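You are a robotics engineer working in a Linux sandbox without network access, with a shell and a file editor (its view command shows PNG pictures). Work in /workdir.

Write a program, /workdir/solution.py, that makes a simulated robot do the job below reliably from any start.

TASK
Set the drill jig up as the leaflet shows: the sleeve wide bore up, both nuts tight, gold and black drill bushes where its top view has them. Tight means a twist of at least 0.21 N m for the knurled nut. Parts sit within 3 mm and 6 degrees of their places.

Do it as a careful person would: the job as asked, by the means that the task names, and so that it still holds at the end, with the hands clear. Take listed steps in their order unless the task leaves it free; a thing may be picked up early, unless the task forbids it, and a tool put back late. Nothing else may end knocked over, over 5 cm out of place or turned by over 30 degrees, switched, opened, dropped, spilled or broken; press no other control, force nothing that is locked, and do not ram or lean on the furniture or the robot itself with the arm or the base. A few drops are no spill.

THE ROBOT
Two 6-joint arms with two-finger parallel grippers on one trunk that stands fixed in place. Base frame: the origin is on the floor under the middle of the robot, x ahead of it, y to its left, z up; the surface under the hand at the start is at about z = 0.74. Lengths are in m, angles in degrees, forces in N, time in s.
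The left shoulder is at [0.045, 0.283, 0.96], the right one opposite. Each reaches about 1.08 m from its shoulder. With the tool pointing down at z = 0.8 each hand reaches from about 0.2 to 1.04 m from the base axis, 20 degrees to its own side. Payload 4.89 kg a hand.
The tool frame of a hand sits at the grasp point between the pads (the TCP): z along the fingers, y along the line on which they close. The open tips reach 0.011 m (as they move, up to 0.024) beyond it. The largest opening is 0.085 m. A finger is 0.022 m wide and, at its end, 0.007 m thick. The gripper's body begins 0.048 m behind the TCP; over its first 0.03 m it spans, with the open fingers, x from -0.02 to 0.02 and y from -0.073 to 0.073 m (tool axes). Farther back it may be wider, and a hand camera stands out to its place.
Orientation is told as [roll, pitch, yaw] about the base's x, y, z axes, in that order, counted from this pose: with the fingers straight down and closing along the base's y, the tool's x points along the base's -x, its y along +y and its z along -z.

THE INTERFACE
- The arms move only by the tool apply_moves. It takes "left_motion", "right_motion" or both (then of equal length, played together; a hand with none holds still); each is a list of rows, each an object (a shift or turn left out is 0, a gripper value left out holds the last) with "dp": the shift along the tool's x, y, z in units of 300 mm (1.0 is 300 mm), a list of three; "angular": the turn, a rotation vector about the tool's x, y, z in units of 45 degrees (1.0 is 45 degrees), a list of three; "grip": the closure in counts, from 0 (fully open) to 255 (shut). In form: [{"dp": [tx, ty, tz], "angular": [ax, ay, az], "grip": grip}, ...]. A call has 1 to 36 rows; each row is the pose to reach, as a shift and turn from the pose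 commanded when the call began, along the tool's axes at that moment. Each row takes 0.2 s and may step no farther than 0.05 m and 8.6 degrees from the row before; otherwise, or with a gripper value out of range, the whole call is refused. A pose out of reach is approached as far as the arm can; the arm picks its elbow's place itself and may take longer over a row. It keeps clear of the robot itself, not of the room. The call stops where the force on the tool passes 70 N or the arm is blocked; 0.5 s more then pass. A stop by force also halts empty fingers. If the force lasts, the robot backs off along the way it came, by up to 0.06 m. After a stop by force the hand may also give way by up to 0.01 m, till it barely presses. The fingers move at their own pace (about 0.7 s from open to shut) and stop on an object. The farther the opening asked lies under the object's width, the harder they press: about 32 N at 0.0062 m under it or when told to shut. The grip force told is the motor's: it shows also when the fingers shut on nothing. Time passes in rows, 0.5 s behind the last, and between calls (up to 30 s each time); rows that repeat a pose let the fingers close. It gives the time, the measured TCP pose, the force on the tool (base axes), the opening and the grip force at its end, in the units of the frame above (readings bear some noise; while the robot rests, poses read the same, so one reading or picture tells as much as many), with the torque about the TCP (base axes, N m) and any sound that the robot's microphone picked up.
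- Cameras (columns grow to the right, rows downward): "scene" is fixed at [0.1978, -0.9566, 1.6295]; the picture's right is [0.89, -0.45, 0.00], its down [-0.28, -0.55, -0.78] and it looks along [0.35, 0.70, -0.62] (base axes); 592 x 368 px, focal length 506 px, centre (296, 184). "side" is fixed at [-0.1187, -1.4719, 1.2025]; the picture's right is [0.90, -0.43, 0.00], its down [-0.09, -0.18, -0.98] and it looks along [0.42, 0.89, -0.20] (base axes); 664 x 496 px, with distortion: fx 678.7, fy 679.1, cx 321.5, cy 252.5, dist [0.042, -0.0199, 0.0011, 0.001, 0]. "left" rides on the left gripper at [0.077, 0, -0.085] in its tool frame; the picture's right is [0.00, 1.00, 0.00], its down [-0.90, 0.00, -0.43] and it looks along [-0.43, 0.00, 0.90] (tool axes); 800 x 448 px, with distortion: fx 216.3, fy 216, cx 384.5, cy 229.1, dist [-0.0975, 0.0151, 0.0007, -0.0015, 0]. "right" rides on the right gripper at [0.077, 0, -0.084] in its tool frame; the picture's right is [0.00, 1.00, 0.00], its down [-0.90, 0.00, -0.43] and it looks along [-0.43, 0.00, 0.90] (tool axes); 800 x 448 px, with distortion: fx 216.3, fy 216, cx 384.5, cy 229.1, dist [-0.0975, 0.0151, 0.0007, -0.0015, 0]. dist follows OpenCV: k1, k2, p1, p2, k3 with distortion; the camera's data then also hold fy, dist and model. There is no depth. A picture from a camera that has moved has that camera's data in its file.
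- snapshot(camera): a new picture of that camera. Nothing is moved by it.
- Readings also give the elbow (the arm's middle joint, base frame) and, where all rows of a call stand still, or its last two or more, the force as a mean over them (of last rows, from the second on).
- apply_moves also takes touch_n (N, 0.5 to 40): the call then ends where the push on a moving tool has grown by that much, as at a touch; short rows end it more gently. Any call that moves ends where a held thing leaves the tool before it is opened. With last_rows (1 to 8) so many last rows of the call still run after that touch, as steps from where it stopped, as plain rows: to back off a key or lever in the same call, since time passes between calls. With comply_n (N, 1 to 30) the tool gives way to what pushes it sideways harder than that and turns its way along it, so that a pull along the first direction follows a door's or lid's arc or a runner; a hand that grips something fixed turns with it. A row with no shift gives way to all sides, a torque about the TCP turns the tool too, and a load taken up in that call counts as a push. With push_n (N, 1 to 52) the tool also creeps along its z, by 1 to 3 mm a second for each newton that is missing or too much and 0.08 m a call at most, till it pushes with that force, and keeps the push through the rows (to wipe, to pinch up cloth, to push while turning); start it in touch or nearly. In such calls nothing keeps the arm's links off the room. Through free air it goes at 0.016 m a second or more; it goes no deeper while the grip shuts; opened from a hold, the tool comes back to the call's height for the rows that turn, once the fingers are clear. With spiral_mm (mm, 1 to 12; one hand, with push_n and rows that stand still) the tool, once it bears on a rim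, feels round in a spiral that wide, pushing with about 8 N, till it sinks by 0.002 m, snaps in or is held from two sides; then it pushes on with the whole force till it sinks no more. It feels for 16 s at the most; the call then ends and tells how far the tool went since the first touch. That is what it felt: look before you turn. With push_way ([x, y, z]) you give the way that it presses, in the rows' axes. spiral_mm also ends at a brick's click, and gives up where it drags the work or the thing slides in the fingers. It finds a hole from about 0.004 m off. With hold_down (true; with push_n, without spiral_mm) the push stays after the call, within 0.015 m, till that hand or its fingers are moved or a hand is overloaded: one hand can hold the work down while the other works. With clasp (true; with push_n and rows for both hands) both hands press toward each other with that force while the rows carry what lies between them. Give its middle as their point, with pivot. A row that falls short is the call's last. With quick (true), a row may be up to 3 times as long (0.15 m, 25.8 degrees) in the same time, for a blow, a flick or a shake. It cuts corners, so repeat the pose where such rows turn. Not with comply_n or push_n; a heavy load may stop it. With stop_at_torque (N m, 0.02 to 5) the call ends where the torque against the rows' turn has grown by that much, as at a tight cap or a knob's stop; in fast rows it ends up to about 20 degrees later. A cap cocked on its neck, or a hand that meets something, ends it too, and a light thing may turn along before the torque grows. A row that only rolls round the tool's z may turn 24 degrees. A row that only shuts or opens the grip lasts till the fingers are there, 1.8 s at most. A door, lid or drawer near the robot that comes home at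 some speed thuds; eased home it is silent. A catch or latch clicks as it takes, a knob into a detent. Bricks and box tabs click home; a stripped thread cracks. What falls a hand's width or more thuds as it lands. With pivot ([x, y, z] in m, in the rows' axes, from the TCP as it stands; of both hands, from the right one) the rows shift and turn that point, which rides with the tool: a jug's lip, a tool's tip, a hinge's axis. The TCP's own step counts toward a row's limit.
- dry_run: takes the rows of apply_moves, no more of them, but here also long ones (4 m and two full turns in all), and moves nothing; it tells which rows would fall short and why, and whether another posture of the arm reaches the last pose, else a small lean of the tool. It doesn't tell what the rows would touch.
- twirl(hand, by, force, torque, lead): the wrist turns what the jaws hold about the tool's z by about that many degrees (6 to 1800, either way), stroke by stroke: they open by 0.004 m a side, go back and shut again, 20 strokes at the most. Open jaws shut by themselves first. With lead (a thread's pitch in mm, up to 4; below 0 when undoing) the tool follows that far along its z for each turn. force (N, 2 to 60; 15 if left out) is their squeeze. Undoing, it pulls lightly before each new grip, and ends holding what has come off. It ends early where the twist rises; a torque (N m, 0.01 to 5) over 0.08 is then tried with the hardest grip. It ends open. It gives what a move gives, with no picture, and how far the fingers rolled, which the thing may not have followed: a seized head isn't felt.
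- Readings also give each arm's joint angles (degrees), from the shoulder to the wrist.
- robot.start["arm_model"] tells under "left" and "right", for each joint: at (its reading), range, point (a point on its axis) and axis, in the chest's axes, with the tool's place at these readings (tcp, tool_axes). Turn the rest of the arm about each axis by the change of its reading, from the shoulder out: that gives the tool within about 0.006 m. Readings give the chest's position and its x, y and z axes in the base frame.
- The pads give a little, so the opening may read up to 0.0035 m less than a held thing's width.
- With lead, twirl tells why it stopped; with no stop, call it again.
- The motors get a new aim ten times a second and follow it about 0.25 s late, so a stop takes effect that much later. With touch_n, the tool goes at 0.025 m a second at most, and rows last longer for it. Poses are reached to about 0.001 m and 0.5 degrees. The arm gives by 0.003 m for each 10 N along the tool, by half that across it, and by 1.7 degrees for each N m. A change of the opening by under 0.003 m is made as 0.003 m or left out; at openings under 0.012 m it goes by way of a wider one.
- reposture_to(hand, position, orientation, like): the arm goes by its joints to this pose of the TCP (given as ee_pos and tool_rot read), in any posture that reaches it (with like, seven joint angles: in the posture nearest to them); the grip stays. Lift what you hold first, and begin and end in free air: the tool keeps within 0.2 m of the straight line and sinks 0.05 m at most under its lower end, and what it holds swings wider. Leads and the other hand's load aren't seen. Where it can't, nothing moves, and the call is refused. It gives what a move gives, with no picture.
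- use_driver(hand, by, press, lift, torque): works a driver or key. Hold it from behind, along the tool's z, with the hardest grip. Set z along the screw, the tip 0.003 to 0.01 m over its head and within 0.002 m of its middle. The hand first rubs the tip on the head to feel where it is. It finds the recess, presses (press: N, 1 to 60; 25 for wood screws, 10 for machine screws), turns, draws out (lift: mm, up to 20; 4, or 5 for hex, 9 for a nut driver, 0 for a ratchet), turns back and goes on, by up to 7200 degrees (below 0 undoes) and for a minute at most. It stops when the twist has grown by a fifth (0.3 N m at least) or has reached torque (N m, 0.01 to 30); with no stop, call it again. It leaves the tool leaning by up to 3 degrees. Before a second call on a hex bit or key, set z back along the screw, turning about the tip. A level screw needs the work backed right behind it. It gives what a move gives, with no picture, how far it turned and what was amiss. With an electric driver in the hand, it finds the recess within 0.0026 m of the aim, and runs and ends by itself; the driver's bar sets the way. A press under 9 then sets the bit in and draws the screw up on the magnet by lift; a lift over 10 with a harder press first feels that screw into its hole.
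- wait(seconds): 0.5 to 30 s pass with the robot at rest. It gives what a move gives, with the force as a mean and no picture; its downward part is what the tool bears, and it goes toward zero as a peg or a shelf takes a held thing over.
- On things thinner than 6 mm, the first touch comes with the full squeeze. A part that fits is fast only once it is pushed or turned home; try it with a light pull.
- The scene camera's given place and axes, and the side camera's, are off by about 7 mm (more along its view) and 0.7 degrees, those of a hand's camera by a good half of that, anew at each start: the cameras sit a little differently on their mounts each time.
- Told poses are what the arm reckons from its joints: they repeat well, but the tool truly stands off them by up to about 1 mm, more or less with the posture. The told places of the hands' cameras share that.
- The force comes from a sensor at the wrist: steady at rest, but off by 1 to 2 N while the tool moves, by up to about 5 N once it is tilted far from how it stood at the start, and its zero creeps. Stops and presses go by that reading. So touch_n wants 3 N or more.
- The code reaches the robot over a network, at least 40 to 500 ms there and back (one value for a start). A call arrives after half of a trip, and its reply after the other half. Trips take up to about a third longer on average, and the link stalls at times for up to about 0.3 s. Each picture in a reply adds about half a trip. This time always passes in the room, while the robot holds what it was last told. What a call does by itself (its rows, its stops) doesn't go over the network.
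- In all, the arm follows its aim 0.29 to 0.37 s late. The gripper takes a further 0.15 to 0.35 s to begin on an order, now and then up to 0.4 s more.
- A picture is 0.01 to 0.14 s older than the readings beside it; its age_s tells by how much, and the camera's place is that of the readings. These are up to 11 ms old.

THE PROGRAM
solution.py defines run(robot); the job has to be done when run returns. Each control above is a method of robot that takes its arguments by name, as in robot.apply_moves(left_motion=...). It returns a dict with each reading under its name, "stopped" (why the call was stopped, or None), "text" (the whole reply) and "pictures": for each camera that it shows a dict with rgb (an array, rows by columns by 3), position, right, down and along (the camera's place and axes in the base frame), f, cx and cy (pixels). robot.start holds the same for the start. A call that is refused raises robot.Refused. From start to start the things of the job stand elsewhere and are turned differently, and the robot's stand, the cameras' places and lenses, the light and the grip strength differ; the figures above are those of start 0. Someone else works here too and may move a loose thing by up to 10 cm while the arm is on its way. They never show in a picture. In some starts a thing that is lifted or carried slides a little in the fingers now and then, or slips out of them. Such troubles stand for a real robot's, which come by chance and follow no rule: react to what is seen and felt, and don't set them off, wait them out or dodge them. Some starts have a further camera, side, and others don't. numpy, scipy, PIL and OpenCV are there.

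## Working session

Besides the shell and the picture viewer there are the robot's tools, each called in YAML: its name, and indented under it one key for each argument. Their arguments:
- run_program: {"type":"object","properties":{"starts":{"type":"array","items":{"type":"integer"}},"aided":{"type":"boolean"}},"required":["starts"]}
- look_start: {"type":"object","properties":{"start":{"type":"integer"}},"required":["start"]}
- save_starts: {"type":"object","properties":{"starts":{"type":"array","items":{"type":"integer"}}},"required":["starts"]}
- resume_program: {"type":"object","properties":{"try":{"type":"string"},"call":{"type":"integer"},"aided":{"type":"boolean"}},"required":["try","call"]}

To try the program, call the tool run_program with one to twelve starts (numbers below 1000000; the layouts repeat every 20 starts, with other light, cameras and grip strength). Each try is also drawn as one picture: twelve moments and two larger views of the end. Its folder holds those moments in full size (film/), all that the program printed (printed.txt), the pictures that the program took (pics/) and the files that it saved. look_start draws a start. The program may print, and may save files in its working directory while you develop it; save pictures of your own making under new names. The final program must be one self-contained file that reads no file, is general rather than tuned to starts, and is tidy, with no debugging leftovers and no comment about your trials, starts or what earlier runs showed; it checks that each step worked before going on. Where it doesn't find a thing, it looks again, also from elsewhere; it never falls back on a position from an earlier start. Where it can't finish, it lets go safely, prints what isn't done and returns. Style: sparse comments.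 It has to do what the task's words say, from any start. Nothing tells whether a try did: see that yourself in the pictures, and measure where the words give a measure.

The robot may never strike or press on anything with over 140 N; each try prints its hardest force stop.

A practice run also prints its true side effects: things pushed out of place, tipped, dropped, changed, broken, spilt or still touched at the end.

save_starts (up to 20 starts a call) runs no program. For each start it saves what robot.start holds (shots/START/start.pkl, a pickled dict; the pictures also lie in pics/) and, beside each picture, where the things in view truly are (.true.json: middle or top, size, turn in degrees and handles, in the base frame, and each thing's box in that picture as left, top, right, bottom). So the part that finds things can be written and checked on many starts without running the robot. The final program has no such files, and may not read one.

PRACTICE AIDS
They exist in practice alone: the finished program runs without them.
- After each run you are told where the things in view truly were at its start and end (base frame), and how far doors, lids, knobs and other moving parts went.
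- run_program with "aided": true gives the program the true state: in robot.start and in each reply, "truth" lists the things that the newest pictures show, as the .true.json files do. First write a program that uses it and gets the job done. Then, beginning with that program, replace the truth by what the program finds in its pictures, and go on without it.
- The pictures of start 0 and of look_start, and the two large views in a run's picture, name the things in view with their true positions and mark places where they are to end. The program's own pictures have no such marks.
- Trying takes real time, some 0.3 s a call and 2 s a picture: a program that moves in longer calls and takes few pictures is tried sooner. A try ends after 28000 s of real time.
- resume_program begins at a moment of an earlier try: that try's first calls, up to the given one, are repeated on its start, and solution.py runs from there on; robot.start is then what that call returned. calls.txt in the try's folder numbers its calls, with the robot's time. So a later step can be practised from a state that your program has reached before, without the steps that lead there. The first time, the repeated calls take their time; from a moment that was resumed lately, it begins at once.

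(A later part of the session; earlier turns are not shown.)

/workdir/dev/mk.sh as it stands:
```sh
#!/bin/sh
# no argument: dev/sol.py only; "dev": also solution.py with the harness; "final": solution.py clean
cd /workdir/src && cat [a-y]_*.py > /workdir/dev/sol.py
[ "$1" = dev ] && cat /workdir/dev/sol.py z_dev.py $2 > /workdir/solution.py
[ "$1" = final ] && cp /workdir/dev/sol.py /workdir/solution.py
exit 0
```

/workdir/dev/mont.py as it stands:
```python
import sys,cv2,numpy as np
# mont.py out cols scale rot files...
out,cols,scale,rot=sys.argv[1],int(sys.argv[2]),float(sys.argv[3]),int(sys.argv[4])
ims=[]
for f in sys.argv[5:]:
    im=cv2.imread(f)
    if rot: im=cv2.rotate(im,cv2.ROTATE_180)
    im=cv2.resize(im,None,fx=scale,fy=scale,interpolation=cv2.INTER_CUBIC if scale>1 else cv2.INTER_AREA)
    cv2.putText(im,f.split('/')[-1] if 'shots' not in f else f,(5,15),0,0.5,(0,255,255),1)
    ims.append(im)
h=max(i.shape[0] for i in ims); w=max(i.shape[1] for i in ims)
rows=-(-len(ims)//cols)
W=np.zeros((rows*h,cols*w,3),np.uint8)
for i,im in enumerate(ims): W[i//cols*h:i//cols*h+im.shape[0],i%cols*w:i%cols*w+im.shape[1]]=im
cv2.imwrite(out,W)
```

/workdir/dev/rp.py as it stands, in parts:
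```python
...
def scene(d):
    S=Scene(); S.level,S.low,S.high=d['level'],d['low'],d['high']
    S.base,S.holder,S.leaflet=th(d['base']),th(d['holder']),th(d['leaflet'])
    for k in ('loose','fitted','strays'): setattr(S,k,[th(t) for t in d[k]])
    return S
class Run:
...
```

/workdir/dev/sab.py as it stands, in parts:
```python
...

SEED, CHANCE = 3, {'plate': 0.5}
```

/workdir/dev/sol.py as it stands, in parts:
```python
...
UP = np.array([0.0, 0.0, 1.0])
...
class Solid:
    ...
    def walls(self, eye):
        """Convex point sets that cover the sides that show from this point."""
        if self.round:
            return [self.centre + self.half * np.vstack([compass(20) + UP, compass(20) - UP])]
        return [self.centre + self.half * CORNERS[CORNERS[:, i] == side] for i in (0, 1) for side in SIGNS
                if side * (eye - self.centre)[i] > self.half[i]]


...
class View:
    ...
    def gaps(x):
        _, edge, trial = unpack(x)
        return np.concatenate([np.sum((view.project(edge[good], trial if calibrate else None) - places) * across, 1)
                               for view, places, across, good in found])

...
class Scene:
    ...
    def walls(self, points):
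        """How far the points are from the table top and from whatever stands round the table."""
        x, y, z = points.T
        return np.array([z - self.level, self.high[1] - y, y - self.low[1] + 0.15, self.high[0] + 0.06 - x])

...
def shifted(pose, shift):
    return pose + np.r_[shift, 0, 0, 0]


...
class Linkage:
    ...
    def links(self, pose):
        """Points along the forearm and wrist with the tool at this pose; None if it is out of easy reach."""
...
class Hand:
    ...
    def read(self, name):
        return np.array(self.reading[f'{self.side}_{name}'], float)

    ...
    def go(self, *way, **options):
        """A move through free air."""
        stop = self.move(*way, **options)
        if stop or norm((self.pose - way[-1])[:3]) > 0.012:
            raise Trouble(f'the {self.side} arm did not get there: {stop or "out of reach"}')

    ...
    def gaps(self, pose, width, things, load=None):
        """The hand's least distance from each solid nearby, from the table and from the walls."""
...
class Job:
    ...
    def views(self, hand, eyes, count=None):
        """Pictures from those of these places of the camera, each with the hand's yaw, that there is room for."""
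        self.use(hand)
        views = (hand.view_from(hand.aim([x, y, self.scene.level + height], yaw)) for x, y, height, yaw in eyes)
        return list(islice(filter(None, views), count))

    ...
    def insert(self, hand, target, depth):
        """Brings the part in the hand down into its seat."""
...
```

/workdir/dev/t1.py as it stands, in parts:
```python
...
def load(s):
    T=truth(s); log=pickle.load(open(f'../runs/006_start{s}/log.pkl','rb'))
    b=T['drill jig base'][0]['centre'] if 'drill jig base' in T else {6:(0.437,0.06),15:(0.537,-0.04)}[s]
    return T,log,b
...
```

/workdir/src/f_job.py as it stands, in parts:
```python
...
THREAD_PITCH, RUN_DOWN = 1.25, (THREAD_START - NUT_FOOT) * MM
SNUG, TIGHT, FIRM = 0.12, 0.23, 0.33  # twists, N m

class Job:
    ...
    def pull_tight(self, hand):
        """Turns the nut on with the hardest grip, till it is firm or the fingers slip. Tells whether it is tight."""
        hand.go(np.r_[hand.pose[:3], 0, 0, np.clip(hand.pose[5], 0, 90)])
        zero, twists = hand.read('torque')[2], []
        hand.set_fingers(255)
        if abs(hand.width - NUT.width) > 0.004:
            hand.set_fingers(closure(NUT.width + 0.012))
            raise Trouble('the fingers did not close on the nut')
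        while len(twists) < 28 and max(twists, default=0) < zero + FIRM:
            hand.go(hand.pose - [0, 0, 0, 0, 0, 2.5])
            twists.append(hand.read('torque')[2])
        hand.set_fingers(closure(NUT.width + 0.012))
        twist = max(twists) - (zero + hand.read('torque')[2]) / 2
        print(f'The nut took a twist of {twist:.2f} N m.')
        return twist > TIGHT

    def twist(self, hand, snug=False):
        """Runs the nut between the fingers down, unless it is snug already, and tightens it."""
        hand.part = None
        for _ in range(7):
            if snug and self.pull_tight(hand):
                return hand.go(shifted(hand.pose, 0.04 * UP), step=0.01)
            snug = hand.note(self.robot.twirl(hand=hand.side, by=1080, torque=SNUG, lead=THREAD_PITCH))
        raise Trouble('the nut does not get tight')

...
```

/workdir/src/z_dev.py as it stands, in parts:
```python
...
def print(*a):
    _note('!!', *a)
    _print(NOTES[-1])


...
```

```bash
cd /workdir && grep -h " pull" runs/01[2-9]_*/notes.txt | cut -c1-150 | head -50; grep -n "twirl" runs/029_start506/calls.txt; grep -h "twist" runs/01[678]_*/printed.txt | awk '{printf "%s ",$7}'
```

```text
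#396 1067s  pull 33.2 1 4 14 17 21 21 25 29 30 33 36 1
#430 1302s  pull 32.9 0 -2 24 22 27 29 34 1
#454 1347s  pull 32.9 2 -3 31 30 27 24 19 8 20 27 34 39 1
#382 698s  pull 40.7 -4 -1 6 5 5 5 5 12 15 23 20 17 16 16 13 14 15 9 10 16 22 25 22 22 22 20 20 16 15 -1
#357 882s  pull 41.8 0 -2 18 18 20 27 30 24 40 0
#393 1118s  pull 42.0 0 -1 14 19 22 21 23 31 36 0
#405 1145s  pull 41.1 0 8 38 0
#313 751s  pull 42.6 -2 -4 13 16 17 22 20 25 23 37 -3
#354 987s  pull 43.0 -1 -2 12 14 20 19 11 16 18 22 26 27 30 36 -2
#370 1015s  pull 43.2 0 -3 21 31 41 -1
#417 1006s  pull 27.8 0 0 12 13 15 19 25 23 26 23 22 18 11 13 18 24 31 36 0
#450 1235s  pull 28.4 -2 -2 20 27 30 34 -2
#469 1268s  pull 27.9 -1 -4 21 15 13 17 26 32 -1
#373 889s  pull 40.6 -3 1 18 21 26 16 30 37 -1
#450 1187s  pull 41.0 -1 -1 12 18 22 23 26 28 32 -1
#467 1216s  pull 40.7 1 3 18 23 32 43 1
#332 807s  pull 40.6 -1 -1 10 15 15 20 20 24 27 31 34 0
#371 1040s  pull 40.8 1 3 15 17 21 24 16 19 25 27 35 0
#386 1066s  pull 40.3 1 2 15 23 31 44 1
#350 846s  pull 34.7 -4 -5 10 15 19 19 19 22 26 28 30 -4
#414 1128s  pull 34.8 -4 -3 12 13 15 22 20 23 30 -4
#434 1162s  pull 35.1 -4 -5 29 24 20 17 8 13 16 29 36 -4
#569 1516s  pull 21.1 0 0 20 21 20 18 16 14 11 13 17 25 25 29 23 22 20 17 16 9 19 25 27 28 23 22 18 17 15 10 1
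#624 1769s  pull 20.4 0 0 14 17 17 19 18 16 13 10 16 20 21 26 25 31 29 24 21 18 16 14 16 24 28 32 24 22 23 17 0
#654 1819s  pull 20.3 1 1 21 18 14 17 25 28 29 25 24 22 20 17 12 11 22 26 36 0
#476 1268s  pull 21.1 -4 -5 18 21 19 16 14 12 9 1 11 16 23 20 19 15 12 12 10 3 6 13 19 18 19 14 13 10 0 9 -2
#600 1677s  pull 21.3 -3 -2 17 22 19 15 12 13 9 1 13 19 21 24 20 16 16 12 9 3 8 13 19 28 18 16 14 11 6 10 -1
#639 1740s  pull 20.6 -1 1 10 9 17 25 25 21 22 18 12 12 9 9 14 19 25 19 16 14 12 11 9 18 22 25 20 17 15 12 -2
#547 1325s  pull 43.2 -3 0 13 17 19 20 13 28 38 -3
#586 1568s  pull 42.9 0 8 22 20 29 31 26 26 41 1
#600 1597s  pull 43.2 2 8 42 4
#661 1591s  pull 27.7 1 0 16 19 20 19 17 9 13 20 22 24 27 31 27 25 25 21 17 8 19 27 29 33 31 27 21 21 19 10 1
#718 1839s  pull 26.9 2 0 17 22 26 23 26 31 31 29 23 19 17 15 17 25 29 35 28 25 24 21 17 10 13 20 25 35 27 24 0
#761 2270s  pull 27.8 1 1 17 20 23 23 28 25 30 34 1
#777 2301s  pull 27.3 1 3 24 33 36 0
#496 1167s  pull 37.6 0 0 15 15 17 15 29 34 0
#539 1590s  pull 38.1 2 5 19 23 25 26 29 38 1
#583 1823s  pull 37.9 2 2 16 18 20 24 29 21 35 34 30 24 22 17 21 28 38 3
#599 1853s  pull 37.6 3 8 31 24 18 30 39 3
#361 900s  pull 33.5 -2 -4 32 -3
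#467 1264s  pull 34.0 -2 -2 20 14 21 28 32 -1
#513 1700s  pull 33.5 2 -2 17 20 23 23 30 26 33 37 0
#533 1735s  pull 33.5 1 2 29 27 20 17 14 28 34 2
#363 980s  pull 30.7 2 0 17 17 23 26 27 32 37 2
#467 1367s  pull 30.5 0 -2 20 19 21 23 24 28 34 2
#511 1805s  pull 31.3 -1 -2 15 20 23 26 28 30 29 36 1
#528 1838s  pull 30.5 0 -1 15 22 25 31 33 -1
#283 723s  pull 29.6 0 -2 13 12 15 22 19 26 27 37 -2
#322 943s  pull 30.2 -1 -4 23 17 13 13 11 15 18 29 24 31 30 33 -2
#344 978s  pull 29.6 -2 3 21 23 18 16 8 14 19 28 40 -1
236:236 532.5 s twirl
237:237 597.6 s twirl
238:238 633.9 s twirl
289:289 767.7 s twirl
290:290 832.5 s twirl
291:291 869.0 s twirl
0.32 0.32 0.32 0.34 0.37 0.35 0.33 0.33 0.34 0.35 0.33 0.34 0.34 0.34 0.35 0.34 0.37 0.37 0.30 0.30 0.30 0.30 0.31 0.30 0.34 0.35 0.39 0.33 0.34 0.38 0.36 0.32 0.41 0.34 0.34 0.36 0.40 0.38 0.35 0.35 0.34 0.34 0.35 0.32 0.35 
```

```bash
cd /workdir && python3 - <<'E'
def sub(p,a,b):
    s=open(p).read(); assert s.count(a)==1,(p,a); open(p,'w').write(s.replace(a,b))
p='src/f_job.py'
sub(p,"SNUG, TIGHT, FIRM = 0.12, 0.23, 0.33","SNUG, TIGHT, AMPLE, FIRM = 0.12, 0.23, 0.28, 0.33")
sub(p,"till it is firm or the fingers slip. Tells whether it is tight.","till it is firm or the fingers slip. Returns the twist.")
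sub(p,"        return twist > TIGHT\n","        return twist\n")
sub(p,"""        hand.part = None
        for _ in range(7):
            if snug and self.pull_tight(hand):
                return hand.go(shifted(hand.pose, 0.04 * UP), step=0.01)
""","""        hand.part, twists = None, []
        for _ in range(9):
            if snug:
                twists.append(self.pull_tight(hand))
                if max(twists) > (AMPLE if len(twists) < 3 else TIGHT):
                    return hand.go(shifted(hand.pose, 0.04 * UP), step=0.01)
""")
sub('dev/sab.py',"SEED, CHANCE = 3,","SEED, CHANCE = 7,")
E
dev/mk.sh dev ../dev/sab.py; python3 -c "import solution"
```

```text
(no output)
```

run_program:
  starts: [506,614,602,619]
  aided: true

```text
start 506: the program ran to its end; ended at 875 s after 366 calls; force stops 0; side effects: none; picture: runs/030_start506/film.png
truly, at the start (base frame, m): undrilled steel sleeve middle [0.305, 0.216, 0.757], turned -83.0 degrees; jig plate middle [0.473, 0.458, 0.747], turned 34.0 degrees; guide pillar middle [0.537, -0.092, 0.779], turned -76.0 degrees; spacer middle [0.529, 0.207, 0.757], turned 82.0 degrees; thick washer middle [0.557, -0.172, 0.77], turned -76.0 degrees; guide pillar middle [0.546, -0.131, 0.779], turned -76.0 degrees; spacer middle [0.288, 0.11, 0.757], turned 71.0 degrees; thick washer middle [0.567, -0.211, 0.77], turned -76.0 degrees; drill bush middle [0.336, -0.064, 0.753], turned 143.0 degrees; drill bush middle [0.537, -0.025, 0.753], turned 5.0 degrees; drill bush middle [0.536, 0.07, 0.753], turned 129.0 degrees; drill bush middle [0.282, 0.024, 0.753], turned 81.0 degrees; knurled nut middle [0.399, -0.214, 0.75], turned -69.0 degrees; knurled nut middle [0.341, -0.176, 0.75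], turned -87.0 degrees; leaflet middle [0.724, -0.019, 0.873], turned -87.0 degrees; jig parts holder middle [0.529, -0.156, 0.754], turned -76.0 degrees
truly, at the end (base frame, m): undrilled steel sleeve middle [0.437, 0.06, 0.781], turned -84.0 degrees; jig plate middle [0.473, 0.458, 0.747], turned 34.0 degrees; guide pillar middle [0.437, -0.023, 0.782], turned -62.0 degrees; spacer middle [0.529, 0.207, 0.757], turned 82.0 degrees; thick washer middle [0.557, -0.172, 0.77], turned -76.0 degrees; guide pillar middle [0.432, 0.064, 0.799], turned -74.0 degrees; spacer middle [0.288, 0.11, 0.757], turned 71.0 degrees; thick washer middle [0.567, -0.211, 0.77], turned -76.0 degrees; drill bush middle [0.336, -0.064, 0.753], turned 143.0 degrees; drill bush middle [0.537, -0.025, 0.753], turned 5.0 degrees; drill bush middle [0.536, 0.07, 0.753], turned 129.0 degrees; drill bush middle [0.282, 0.024, 0.753], turned 81.0 degrees; knurled nut middle [0.399, -0.214, 0.75], turned -69.0 degrees; knurled nut middle [0.341, -0.176, 0.75], turned -87.0 degrees
#91 196s !! Trying again: the pillar slipped from the fingers.
#131 264s !! Trying again: the pillar slipped from the fingers.
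#151 306s !! Trying again: the pillar is no longer where it was.
#163 334s !! Trying again: the pillar is no longer where it was.
#212 468s !! Trying again: the pillar is no longer where it was.
#250 565s !! Trying again: the fingers did not close on the pillar.
#362 850s !! Not done, because a pillar is not to be found. Still to fit: pillar, spacer, spacer, plate, washer, washer, nut, nut, black bush, gold bush, gold bush, black bush.
#366 875s end

start 614: the program ran to its end; ended at 1929 s after 722 calls; force stops 0; side effects: none; picture: runs/030_start614/film.png
truly, at the start (base frame, m): undrilled steel sleeve middle [0.401, 0.185, 0.757], turned 165.0 degrees; jig plate middle [0.438, 0.478, 0.747], turned -175.0 degrees; guide pillar middle [0.444, -0.205, 0.779], turned -76.0 degrees; spacer middle [0.54, 0.165, 0.757], turned -136.0 degrees; thick washer middle [0.465, -0.284, 0.77], turned -76.0 degrees; guide pillar middle [0.453, -0.243, 0.779], turned -76.0 degrees; spacer middle [0.288, 0.116, 0.757], turned 0.0 degrees; thick washer middle [0.475, -0.323, 0.77], turned -76.0 degrees; drill bush middle [0.568, -0.112, 0.753], turned -13.0 degrees; drill bush middle [0.282, -0.097, 0.753], turned 16.0 degrees; drill bush middle [0.636, -0.059, 0.753], turned 149.0 degrees; drill bush middle [0.599, -0.152, 0.753], turned 96.0 degrees; knurled nut middle [0.293, -0.206, 0.75], turned -13.0 degrees; knurled nut middle [0.603, -0.307, 0.75], turned -24.0 degrees; jig parts holder middle [0.436, -0.268, 0.754], turned -76.0 degrees; g clamp middle [0.827, 0.43, 0.753], turned -78.0 degrees
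truly, at the end (base frame, m): undrilled steel sleeve middle [0.487, 0.01, 0.781], turned -180.0 degrees; jig plate middle [0.528, 0.502, 0.747], turned -174.0 degrees; guide pillar middle [0.487, -0.073, 0.782], turned -76.0 degrees; spacer middle [0.487, -0.042, 0.781], turned -108.0 degrees; thick washer middle [0.464, -0.284, 0.77], turned -76.0 degrees; guide pillar middle [0.487, 0.093, 0.782], turned -75.0 degrees; spacer middle [0.487, 0.063, 0.781], turned 43.0 degrees; thick washer middle [0.474, -0.322, 0.77], turned -76.0 degrees; drill bush middle [0.568, -0.112, 0.753], turned -13.0 degrees; drill bush middle [0.282, -0.097, 0.753], turned 16.0 degrees; drill bush middle [0.636, -0.059, 0.753], turned 149.0 degrees; drill bush middle [0.599, -0.152, 0.753], turned 96.0 degrees; knurled nut middle [0.293, -0.206, 0.75], turned -13.0 degrees; knurled nut middle [0.603, -0.307, 0.75], turned -24.0 degrees
#71 172s !! Trying again: the sleeve slipped from the fingers.
#171 382s !! Trying again: the spacer slipped from the fingers.
#201 442s !! Trying again: the spacer slipped from the fingers.
#237 507s !! Trying again: the fingers did not get round the plate.
#249 525s !! Trying again: there is no room to get at the plate.
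#256 543s !! Trying again: there is no room to get at the plate.
#283 621s !! Trying again: there is no room to get at the plate.
#310 703s !! Trying again: there is no room to get at the plate.
#337 779s !! Trying again: there is no room to get at the plate.
#364 857s !! Trying again: there is no room to get at the plate.
#391 940s !! Trying again: there is no room to get at the plate.
#418 1015s !! Trying again: there is no room to get at the plate.
#445 1092s !! Trying again: there is no room to get at the plate.
#472 1178s !! Trying again: there is no room to get at the plate.
#499 1258s !! Trying again: there is no room to get at the plate.
#526 1336s !! Trying again: there is no room to get at the plate.
#553 1429s !! Trying again: there is no room to get at the plate.
#580 1502s !! Trying again: there is no room to get at the plate.
#607 1575s !! Trying again: there is no room to get at the plate.
#634 1661s !! Trying again: there is no room to get at the plate.
#661 1736s !! Trying again: there is no room to get at the plate.
#688 1818s !! Trying again: there is no room to get at the plate.
#715 1907s !! Trying again: there is no room to get at the plate.
#718 1921s !! Not done, because a step failed again and again. Still to fit: plate, washer, washer, nut, nut, black bush, gold bush, gold bush, black bush.
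#722 1929s end

start 602: the program ran to its end; ended at 2253 s after 700 calls; force stops 0; side effects: none; picture: runs/030_start602/film.png
truly, at the start (base frame, m): undrilled steel sleeve middle [0.341, 0.293, 0.757], turned 110.0 degrees; jig plate middle [0.573, 0.369, 0.747], turned 153.0 degrees; guide pillar middle [0.504, -0.203, 0.779], turned -123.0 degrees; spacer middle [0.451, 0.168, 0.757], turned -40.0 degrees; thick washer middle [0.461, -0.272, 0.77], turned -123.0 degrees; guide pillar middle [0.483, -0.236, 0.779], turned -123.0 degrees; spacer middle [0.33, 0.096, 0.757], turned 88.0 degrees; thick washer middle [0.439, -0.306, 0.77], turned -123.0 degrees; drill bush middle [0.647, -0.077, 0.753], turned -139.0 degrees; drill bush middle [0.678, -0.262, 0.753], turned 136.0 degrees; drill bush middle [0.649, 0.008, 0.753], turned -49.0 degrees; drill bush middle [0.357, -0.05, 0.753], turned 32.0 degrees; knurled nut middle [0.382, -0.003, 0.75], turned 168.0 degrees; knurled nut middle [0.355, -0.421, 0.75], turned -146.0 degrees; drill jig base middle [0.487, 0.01, 0.784], turned -90.0 degrees; jig parts holder middle [0.453, -0.241, 0.754], turned -123.0 degrees
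truly, at the end (base frame, m): undrilled steel sleeve middle [0.486, 0.01, 0.781], turned 108.0 degrees; jig plate middle [0.487, 0.009, 0.806], turned 90.0 degrees; guide pillar middle [0.487, -0.073, 0.782], turned 124.0 degrees; spacer middle [0.487, -0.043, 0.781], turned -70.0 degrees; thick washer middle [0.488, -0.042, 0.815], turned -169.0 degrees; guide pillar middle [0.487, 0.093, 0.782], turned -129.0 degrees; spacer middle [0.487, 0.063, 0.781], turned 179.0 degrees; thick washer middle [0.487, 0.062, 0.815], turned -169.0 degrees; drill bush middle [0.468, 0.028, 0.812], turned -139.0 degrees; drill bush middle [0.506, -0.01, 0.812], turned 162.0 degrees; drill bush middle [0.506, 0.028, 0.812], turned -63.0 degrees; drill bush middle [0.468, -0.01, 0.812], turned 32.0 degrees; knurled nut middle [0.487, -0.042, 0.826], turned -11.0 degrees; knurled nut middle [0.487, 0.062, 0.826], turned -164.0 degrees
#77 227s !! Trying again: the sleeve is no longer where it was.
#101 274s !! Trying again: the sleeve slipped from the fingers.
#144 366s !! Trying again: the pillar slipped from the fingers.
#203 494s !! Trying again: the pillar slipped from the fingers.
#233 559s !! Trying again: the spacer slipped from the fingers.
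#388 903s !! Trying again: the nut slipped from the fingers.
#467 1233s !! The nut took a twist of 0.36 N m.
#478 1457s !! Trying again: the nut jammed 3 mm too high.
#514 1679s !! The nut took a twist of 0.35 N m.
#552 1927s !! The nut took a twist of 0.35 N m.
#566 1957s !! The nut took a twist of 0.45 N m.
#621 2079s !! Trying again: the gold bush slipped from the fingers.
#700 2252s end

start 619: the program ran to its end; ended at 1346 s after 552 calls; force stops 0; side effects: none; picture: runs/030_start619/film.png
truly, at the start (base frame, m): undrilled steel sleeve middle [0.372, 0.343, 0.757], turned -125.0 degrees; jig plate middle [0.553, 0.51, 0.747], turned -175.0 degrees; guide pillar middle [0.616, -0.141, 0.779], turned -84.0 degrees; spacer middle [0.567, 0.335, 0.757], turned -146.0 degrees; thick washer middle [0.626, -0.222, 0.77], turned -84.0 degrees; guide pillar middle [0.621, -0.181, 0.779], turned -84.0 degrees; spacer middle [0.646, 0.322, 0.757], turned -91.0 degrees; thick washer middle [0.631, -0.262, 0.77], turned -84.0 degrees; drill bush middle [0.538, -0.073, 0.753], turned 42.0 degrees; drill bush middle [0.676, 0.017, 0.753], turned 57.0 degrees; drill bush middle [0.486, 0.113, 0.753], turned 68.0 degrees; drill bush middle [0.417, -0.045, 0.753], turned 13.0 degrees; knurled nut middle [0.695, -0.222, 0.75], turned 152.0 degrees; knurled nut middle [0.447, 0.052, 0.75], turned -174.0 degrees; jig parts holder middle [0.6, -0.203, 0.754], turned -84.0 degrees; drill jig base middle [0.587, 0.11, 0.784], turned -90.0 degrees
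truly, at the end (base frame, m): undrilled steel sleeve middle [0.588, 0.11, 0.781], turned -122.0 degrees; jig plate middle [0.588, 0.111, 0.806], turned -90.0 degrees; guide pillar middle [0.587, 0.027, 0.782], turned -82.0 degrees; spacer middle [0.587, 0.162, 0.781], turned -116.0 degrees; thick washer middle [0.587, 0.058, 0.815], turned -7.0 degrees; guide pillar middle [0.587, 0.193, 0.782], turned -83.0 degrees; spacer middle [0.587, 0.058, 0.781], turned -55.0 degrees; thick washer middle [0.586, 0.162, 0.815], turned -49.0 degrees; drill bush middle [0.606, 0.092, 0.812], turned 51.0 degrees; drill bush middle [0.568, 0.129, 0.812], turned 97.0 degrees; drill bush middle [0.568, 0.091, 0.812], turned 52.0 degrees; drill bush middle [0.606, 0.13, 0.812], turned 35.0 degrees; knurled nut middle [0.587, 0.162, 0.826], turned 132.0 degrees; knurled nut middle [0.587, 0.058, 0.826], turned 155.0 degrees
#67 149s !! Trying again: the sleeve slipped from the fingers.
#139 280s !! Trying again: the spacer is no longer where it was.
#242 469s !! Trying again: the washer slipped from the fingers.
#284 546s !! Trying again: the nut slipped from the fingers.
#313 760s !! The nut took a twist of 0.34 N m.
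#359 995s !! The nut took a twist of 0.35 N m.
#378 1027s !! The nut took a twist of 0.33 N m.
#434 1128s !! Trying again: the gold bush slipped from the fingers.
#494 1234s !! Trying again: the black bush slipped from the fingers.
#552 1346s end
```

```bash
cd /workdir && cp dev/final_v3.py solution.py
```

```text
(no output)
```

View /workdir/runs/030_start614/film.png

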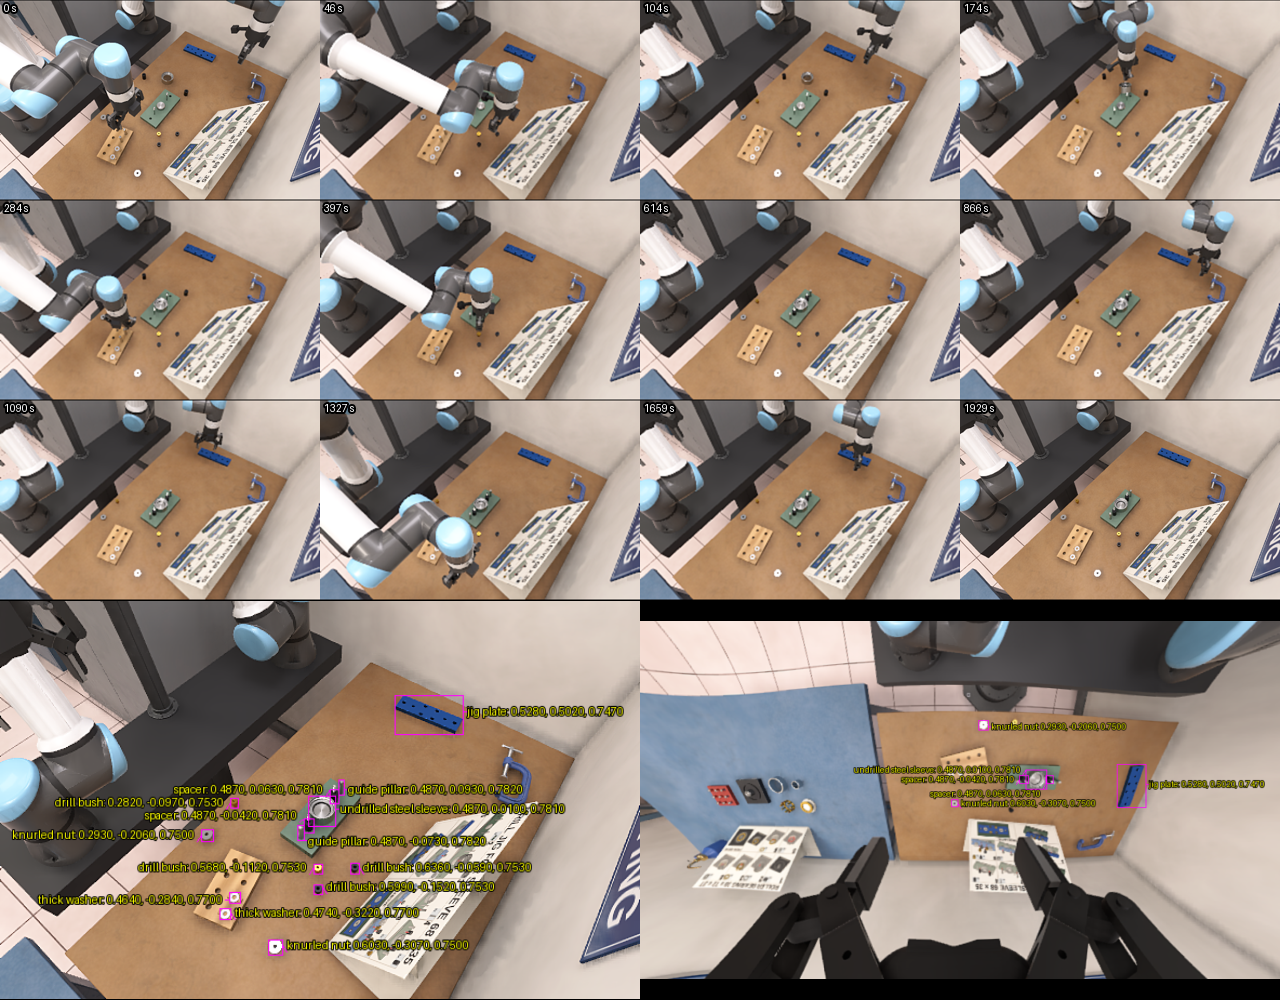

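```bash
cd /workdir && awk -F'[# ]' '$2>=225 && $2<=290' runs/030_start614/notes.txt | cut -c1-220; echo; awk -F'[# ]' '$2>=80' runs/030_start506/notes.txt | cut -c1-220; cd dev; python3 - <<'E'
from rp import *
R=Run('030_start614'); S=scene(R.views[max(R.views)]['scene']); print(S.low,S.high,S.leaflet.centre,S.leaflet.axes[:,1])
E
```

```text
#226 489s  sighted spacer [0.2, -0.1, 0.0] err[0.3, -0.6, 0.1] tilt0/0
#230 496s update 2 0.3s 
#230 496s PLAN plate q0.00 err[-0.4, 0.2, -0.3] tilt0/0 left [0.0, 0.0, 15.5] [0.0, 0.0, 5.4] [0.0, 0.0, 90.0] seat
#233 500s  sighted plate [-0.1, -0.1, 0.0] err[-0.6, 0.1, -0.3] tilt0/0
#237 507s !! Trying again: the fingers did not get round the plate.
#245 519s update 2 0.6s plate [0.528, 0.502, 0.747] t0 q0.00
#249 525s update 2 0.3s 
#249 525s !! DRAG plate err[-0.4, 0.8, -0.3] tilt0/0
#249 525s !! Trying again: there is no room to get at the plate.
#256 543s update 2 0.3s 
#256 543s !! DRAG plate err[-0.3, 0.8, -0.3] tilt0/0
#256 543s !! Trying again: there is no room to get at the plate.
#277 593s update 8 15.5s plate [0.528, 0.502, 0.747] t0 q0.00
#283 621s update 2 0.3s 
#283 621s !! DRAG plate err[-0.2, 0.1, -0.3] tilt0/0
#283 621s !! Trying again: there is no room to get at the plate.

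#81 180s  sighted pillar [-0.1, 0.0, 0.0] err[-0.1, -0.9, -0.6] tilt0/0
#89 192s SAB pillar [457.9, -36.6, 830.5]
#91 196s  insert
#91 196s !! Trying again: the pillar slipped from the fingers.
#100 210s update 3 4.6s pillar [0.457, -0.037, 0.797] t0 q0.84
#100 210s PLAN pillar q0.84 err[-0.8, -0.7, -0.6] tilt0/0 right [0.0, 0.0, 36.5] [0.0, 0.0, -30.0] [0.0, 0.0, -30.0] seat
#102 218s  sighted pillar [0.5, 0.3, 0.0] err[-0.3, -0.5, -0.6] tilt0/0
#112 236s  insert down[0.3, -0.1, -0.2]
#115 239s  sighted pillar [0.1, -0.5, 0.0] err[-0.1, -0.9, -0.7] tilt0/0
#119 244s update 2 0.8s 
#119 244s PLAN pillar q0.90 err[0.1, -1.3, -0.6] tilt0/0 right [0.0, 0.0, 36.5] [0.0, 0.0, -60.0] [0.0, 0.0, -60.0] seat
#121 248s  sighted pillar [0.1, 0.7, 0.0] err[0.2, -0.7, -0.6] tilt0/0
#129 262s SAB pillar [464.4, 74.2, 869.6]
#131 264s  insert
#131 264s !! Trying again: the pillar slipped from the fingers.
#141 281s update 3 3.0s pillar [0.402, 0.062, 0.795] t35 q0.56
#149 293s update 3 3.0s pillar [0.402, 0.038, 0.795] t35 q0.80
#149 293s PLAN pillar q0.80 err[-26.0, -21.2, -4.3] tilt35/75 left [22.4, 0.0, 29.6] [0.0, -35.0, 90.0] [0.0, 20.0, 30.0] table t90
#151 306s  sighted pillar NO err[-26.0, -21.2, -4.3] tilt35/75
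#151 306s !! Trying again: the pillar is no longer where it was.
#161 322s update 3 3.1s 
#161 322s PLAN pillar q0.53 err[-25.3, -22.8, -4.3] tilt35/75 left [-22.4, 0.0, 29.6] [-0.0, 35.0, -89.0] [-0.0, -20.0, 30.0] table t90
#163 334s  sighted pillar NO err[-25.3, -22.8, -4.3] tilt35/75
#163 334s !! Trying again: the pillar is no longer where it was.
#184 373s update 8 23.2s pillar LOST
#202 427s update 8 16.2s pillar [0.411, 0.071, 0.812] t35 q0.48; gold bush LOST
#208 453s update 3 2.9s pillar [0.404, 0.056, 0.797] t20 q0.54; gold bush [0.336, -0.063, 0.752] t0 q0.81
#208 453s PLAN pillar q0.54 err[-24.4, -3.1, -1.6] tilt20/75 left [22.4, 0.0, 29.6] [-0.0, -50.0, 45.0] [-0.0, 20.0, 30.0] table t90
#212 468s  sighted pillar NO err[-24.4, -3.1, -1.6] tilt20/75
#212 468s !! Trying again: the pillar is no longer where it was.
#233 508s update 8 19.0s pillar [0.411, 0.077, 0.812] t35 q0.53
#242 542s update 3 2.7s pillar [0.403, 0.057, 0.797] t20 q0.56
#242 542s PLAN pillar q0.56 err[-24.6, -2.0, -1.6] tilt20/75 left [7.6, 0.0, 36.6] [0.0, -20.0, 44.8] [-0.0, 50.0, 30.0] table t90
#244 555s  sighted pillar same err[-24.6, -2.0, -1.6] tilt20/75
#250 565s !! Trying again: the fingers did not close on the pillar.
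#272 604s update 8 19.2s pillar LOST
#290 654s update 8 17.6s pillar LOST
#308 704s update 8 14.3s pillar LOST
#326 750s update 8 22.9s pillar LOST
#344 805s update 8 14.3s pillar LOST
#362 850s update 8 16.6s pillar LOST
#362 850s !! Not done, because a pillar is not to be found. Still to fit: pillar, spacer, spacer, plate, washer, washer, nut, nut, black bush, gold bush, gold bush, black bush.
#366 875s end
[ 0.25069368 -0.58571167] [0.84669368 0.60628833] [ 0.71278964 -0.03371167  0.73974458] [0.10527957 0.99444266 0.        ]
```

```bash
cd /workdir/dev && ./mk.sh && cat > t25.py <<'E'
from rp import *
def setup(name,n=None):
    R=Run(name); S=scene(R.views[n or max(R.views)]['scene'])
    class Rb: start=R.log[0][2]
    H=[Hand(Rb,s,S) for s in ('left','right')]
    for h in H: h.jig=S.base
    return R,S,H
if __name__=='__main__':
    R,S,H=setup('030_start614')
    for h in H:
        for pose in ([0.528,0.502,0.762,0,0,5],[0.528,0.502,0.807,0,0,5],[0.438,0.478,0.762,0,0,5],[0.528,0.502,0.762,15,0,5],[0.528,0.502,0.762,0,15,5],[0.528,0.502,0.762,0,-15,5],[0.528,0.502,0.762,0,-30,5],[0.528,0.502,0.762,0,30,5]):
            pose=np.array(pose,float); L=h.linkage.links(pose)
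            print(h.side,pose,None if L is None else (S.walls(L).min(1).round(3),L[::5].round(3).tolist(),L[-1].round(3)),h.gaps(pose,0.071,()).round(3))
    print(R.log[0][2]['arm_model']['left'])
E
python3 t25.py
```

```text
left [0.528 0.502 0.762 0.    0.    5.   ] (array([0.164, 0.035, 1.193, 0.38 ]), [[0.216, 0.489, 1.349], [0.381, 0.571, 1.003], [0.437, 0.458, 1.003]], array([0.527, 0.502, 0.903])) [0.006 0.031 1.164 0.317]
left [0.528 0.502 0.807 0.    0.    5.   ] (array([0.209, 0.035, 1.193, 0.379]), [[0.175, 0.469, 1.366], [0.382, 0.571, 1.049], [0.438, 0.458, 1.049]], array([0.528, 0.502, 0.949])) [0.051 0.031 1.164 0.317]
left [0.438 0.478 0.762 0.    0.    5.   ] (array([0.164, 0.066, 1.165, 0.469]), [[0.164, 0.47, 1.369], [0.288, 0.54, 1.004], [0.35, 0.429, 1.004]], array([0.438, 0.478, 0.904])) [0.006 0.055 1.14  0.407]
left [ 0.528  0.502  0.762 15.     0.     5.   ] (array([0.16 , 0.079, 1.143, 0.376]), [[0.237, 0.473, 1.343], [0.398, 0.528, 0.989], [0.439, 0.407, 0.989]], array([0.531, 0.465, 0.899])) [-0.005  0.045  1.14   0.314]
left [ 0.528  0.502  0.762  0.    15.     5.   ] (array([0.16 , 0.022, 1.204, 0.342]), [[0.24, 0.492, 1.338], [0.45, 0.585, 1.02], [0.502, 0.468, 1.02]], array([0.565, 0.505, 0.899])) [0.004 0.029 1.166 0.281]
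left [  0.528   0.502   0.762   0.    -15.      5.   ] (array([0.16 , 0.048, 1.184, 0.417]), [[0.216, 0.501, 1.347], [0.317, 0.558, 0.972], [0.38, 0.448, 0.972]], array([0.49 , 0.498, 0.899])) [0.004 0.032 1.162 0.339]
left [  0.528   0.502   0.762   0.    -30.      5.   ] (array([0.145, 0.059, 1.177, 0.45 ]), [[0.254, 0.541, 1.318], [0.263, 0.547, 0.926], [0.333, 0.442, 0.926]], array([0.457, 0.496, 0.885])) [0.003 0.033 1.161 0.357]
left [ 0.528  0.502  0.762  0.    30.     5.   ] (array([0.144, 0.009, 1.215, 0.309]), [[0.28, 0.501, 1.314], [0.519, 0.597, 1.019], [0.567, 0.48, 1.019]], array([0.598, 0.508, 0.884])) [0.003 0.027 1.167 0.234]
right [0.528 0.502 0.762 0.    0.    5.   ] None [0.006 0.031 1.164 0.317]
right [0.528 0.502 0.807 0.    0.    5.   ] None [0.051 0.031 1.164 0.317]
right [0.438 0.478 0.762 0.    0.    5.   ] None [0.006 0.055 1.14  0.407]
right [ 0.528  0.502  0.762 15.     0.     5.   ] None [-0.005  0.045  1.14   0.314]
right [ 0.528  0.502  0.762  0.    15.     5.   ] None [0.004 0.029 1.166 0.281]
right [  0.528   0.502   0.762   0.    -15.      5.   ] None [0.004 0.032 1.162 0.339]
right [  0.528   0.502   0.762   0.    -30.      5.   ] None [0.003 0.033 1.161 0.357]
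right [ 0.528  0.502  0.762  0.    30.     5.   ] None [0.003 0.027 1.167 0.234]
{'at': [-3.23, 22.66, 0.0, 82.11, 104.76, 89.99, -3.23], 'range': [[-170.0, 170.0], [-95.0, 112.0], [0.0, 0.0], [2.0, 164.0], [-66.0, 273.0], [-170.0, 170.0], [-175.0, 175.0]], 'point': [[0.06, 0.42, 0.0], [0.0678, 0.2822, 0.0], [0.0678, 0.2822, 0.0], [0.2238, 0.4222, 0.3922], [0.6023, 0.4436, 0.2923], [0.6095, 0.3168, 0.2923], [0.7093, 0.3224, 0.1923]], 'axis': [[0.0, 0.0, -1.0], [-0.0564, 0.9984, 0.0], [0.0, 0.0, 0.0], [-0.0564, 0.9984, 0.0], [0.0564, -0.9984, 0.0], [0.9984, 0.0564, -0.0001], [0.0001, 0.0002, 1.0]], 'slides': [False, False, False, False, False, False, False], 'tcp': [0.7093, 0.3224, 0.0502], 'tool_axes': [[-1.0, 0.0, 0.0001], [0.0, 1.0, -0.0002], [-0.0001, -0.0002, -1.0]]}
```

```bash
cd /workdir/dev && cat > t26.py <<'E'
import glob,pickle,re,os,numpy as np
for d in sorted(glob.glob('/workdir/runs/0*')):
    if not os.path.exists(d+'/notes.txt') or not os.path.exists(d+'/log.pkl'): continue
    N=open(d+'/notes.txt').read().split('\n'); L=None
    for i,l in enumerate(N):
        if 'slipped' in l and not any('SAB' in x for x in N[max(i-3,0):i]):
            if L is None:
                import sys; sys.path.insert(0,'.')
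                try: L=pickle.load(open(d+'/log.pkl','rb'))['log']
                except Exception as e: break
            m=re.match(r'#(\d+)',l)
            if not m: continue
            n=int(m.group(1)); side='left' if 'left_motion' in L[n][1] else 'right'
            k=max(j for j in range(n) if L[j][0]=='apply_moves' and (L[j][1].get(side+'_motion') or [{}])[-1].get('grip')==255)
            p0=np.array(L[k][2][side+'_ee_pos']); p=np.array(L[n][2][side+'_ee_pos'])
            print(os.path.basename(d),l[-45:],'calls',n-k,'dt',round(L[n][2]['t']-L[k][2]['t'],1),'moved',np.round((p-p0)*1e3),(L[n][2]['stopped'] or '')[:50])
E
python3 t26.py
```

```text
007_start0 ying again: the nut slipped from the fingers. calls 1 dt 2.1 moved [ 0.  0. 20.] stopped in row 5 (right hand): the held thing left
007_start0 ying again: the nut slipped from the fingers. calls 2 dt 3.4 moved [-0.  0. 52.] stopped in row 2 (right hand): the held thing left
010_start2 g again: the spacer slipped from the fingers. calls 1 dt 1.8 moved [ 0. -0. 20.] stopped in row 5 (left hand): the held thing left 
010_start6 ying again: the nut slipped from the fingers. calls 3 dt 5.4 moved [43. 83. 84.] stopped in row 6 (right hand): the held thing left
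014_start102 g again: the spacer slipped from the fingers. calls 2 dt 3.1 moved [-0.  0. 52.] stopped in row 2 (left hand): the held thing left 
014_start106 g again: the washer slipped from the fingers. calls 3 dt 6.1 moved [ -23. -164.   28.] stopped in row 8 (right hand): the held thing left
014_start106 g again: the washer slipped from the fingers. calls 1 dt 1.4 moved [-0. -0. 11.] stopped in row 4 (right hand): the held thing left
014_start119 g again: the washer slipped from the fingers. calls 3 dt 6.6 moved [-29. 256. 106.] stopped in row 14 (right hand): the held thing lef
014_start119 ain: the black bush slipped from the fingers. calls 3 dt 4.6 moved [ 41. -11.  92.] stopped in row 3 (left hand): the held thing left 
014_start119 ain: the black bush slipped from the fingers. calls 2 dt 3.2 moved [ 0. -1. 52.] stopped in row 2 (left hand): the held thing left 
015_start103 ying again: the nut slipped from the fingers. calls 2 dt 3.3 moved [ 0.  0. 52.] stopped in row 2 (left hand): the held thing left 
019_start306 g again: the pillar slipped from the fingers. calls 2 dt 3.1 moved [-0. -1. 45.] stopped in row 1 (right hand): the held thing left
019_start306 g again: the spacer slipped from the fingers. calls 1 dt 1.9 moved [-0.  0. 20.] stopped in row 5 (left hand): the held thing left 
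019_start306 gain: the gold bush slipped from the fingers. calls 3 dt 3.7 moved [-4.  4. 52.] stopped in row 1 (left hand): the held thing left 
019_start306 ain: the black bush slipped from the fingers. calls 2 dt 3.3 moved [ 0.  1. 52.] stopped in row 2 (left hand): the held thing left 
028_start3 ! trouble the washer slipped from the fingers calls 2 dt 2.4 moved [-0. -0. 22.] stopped in row 1 (right hand): the held thing left
```

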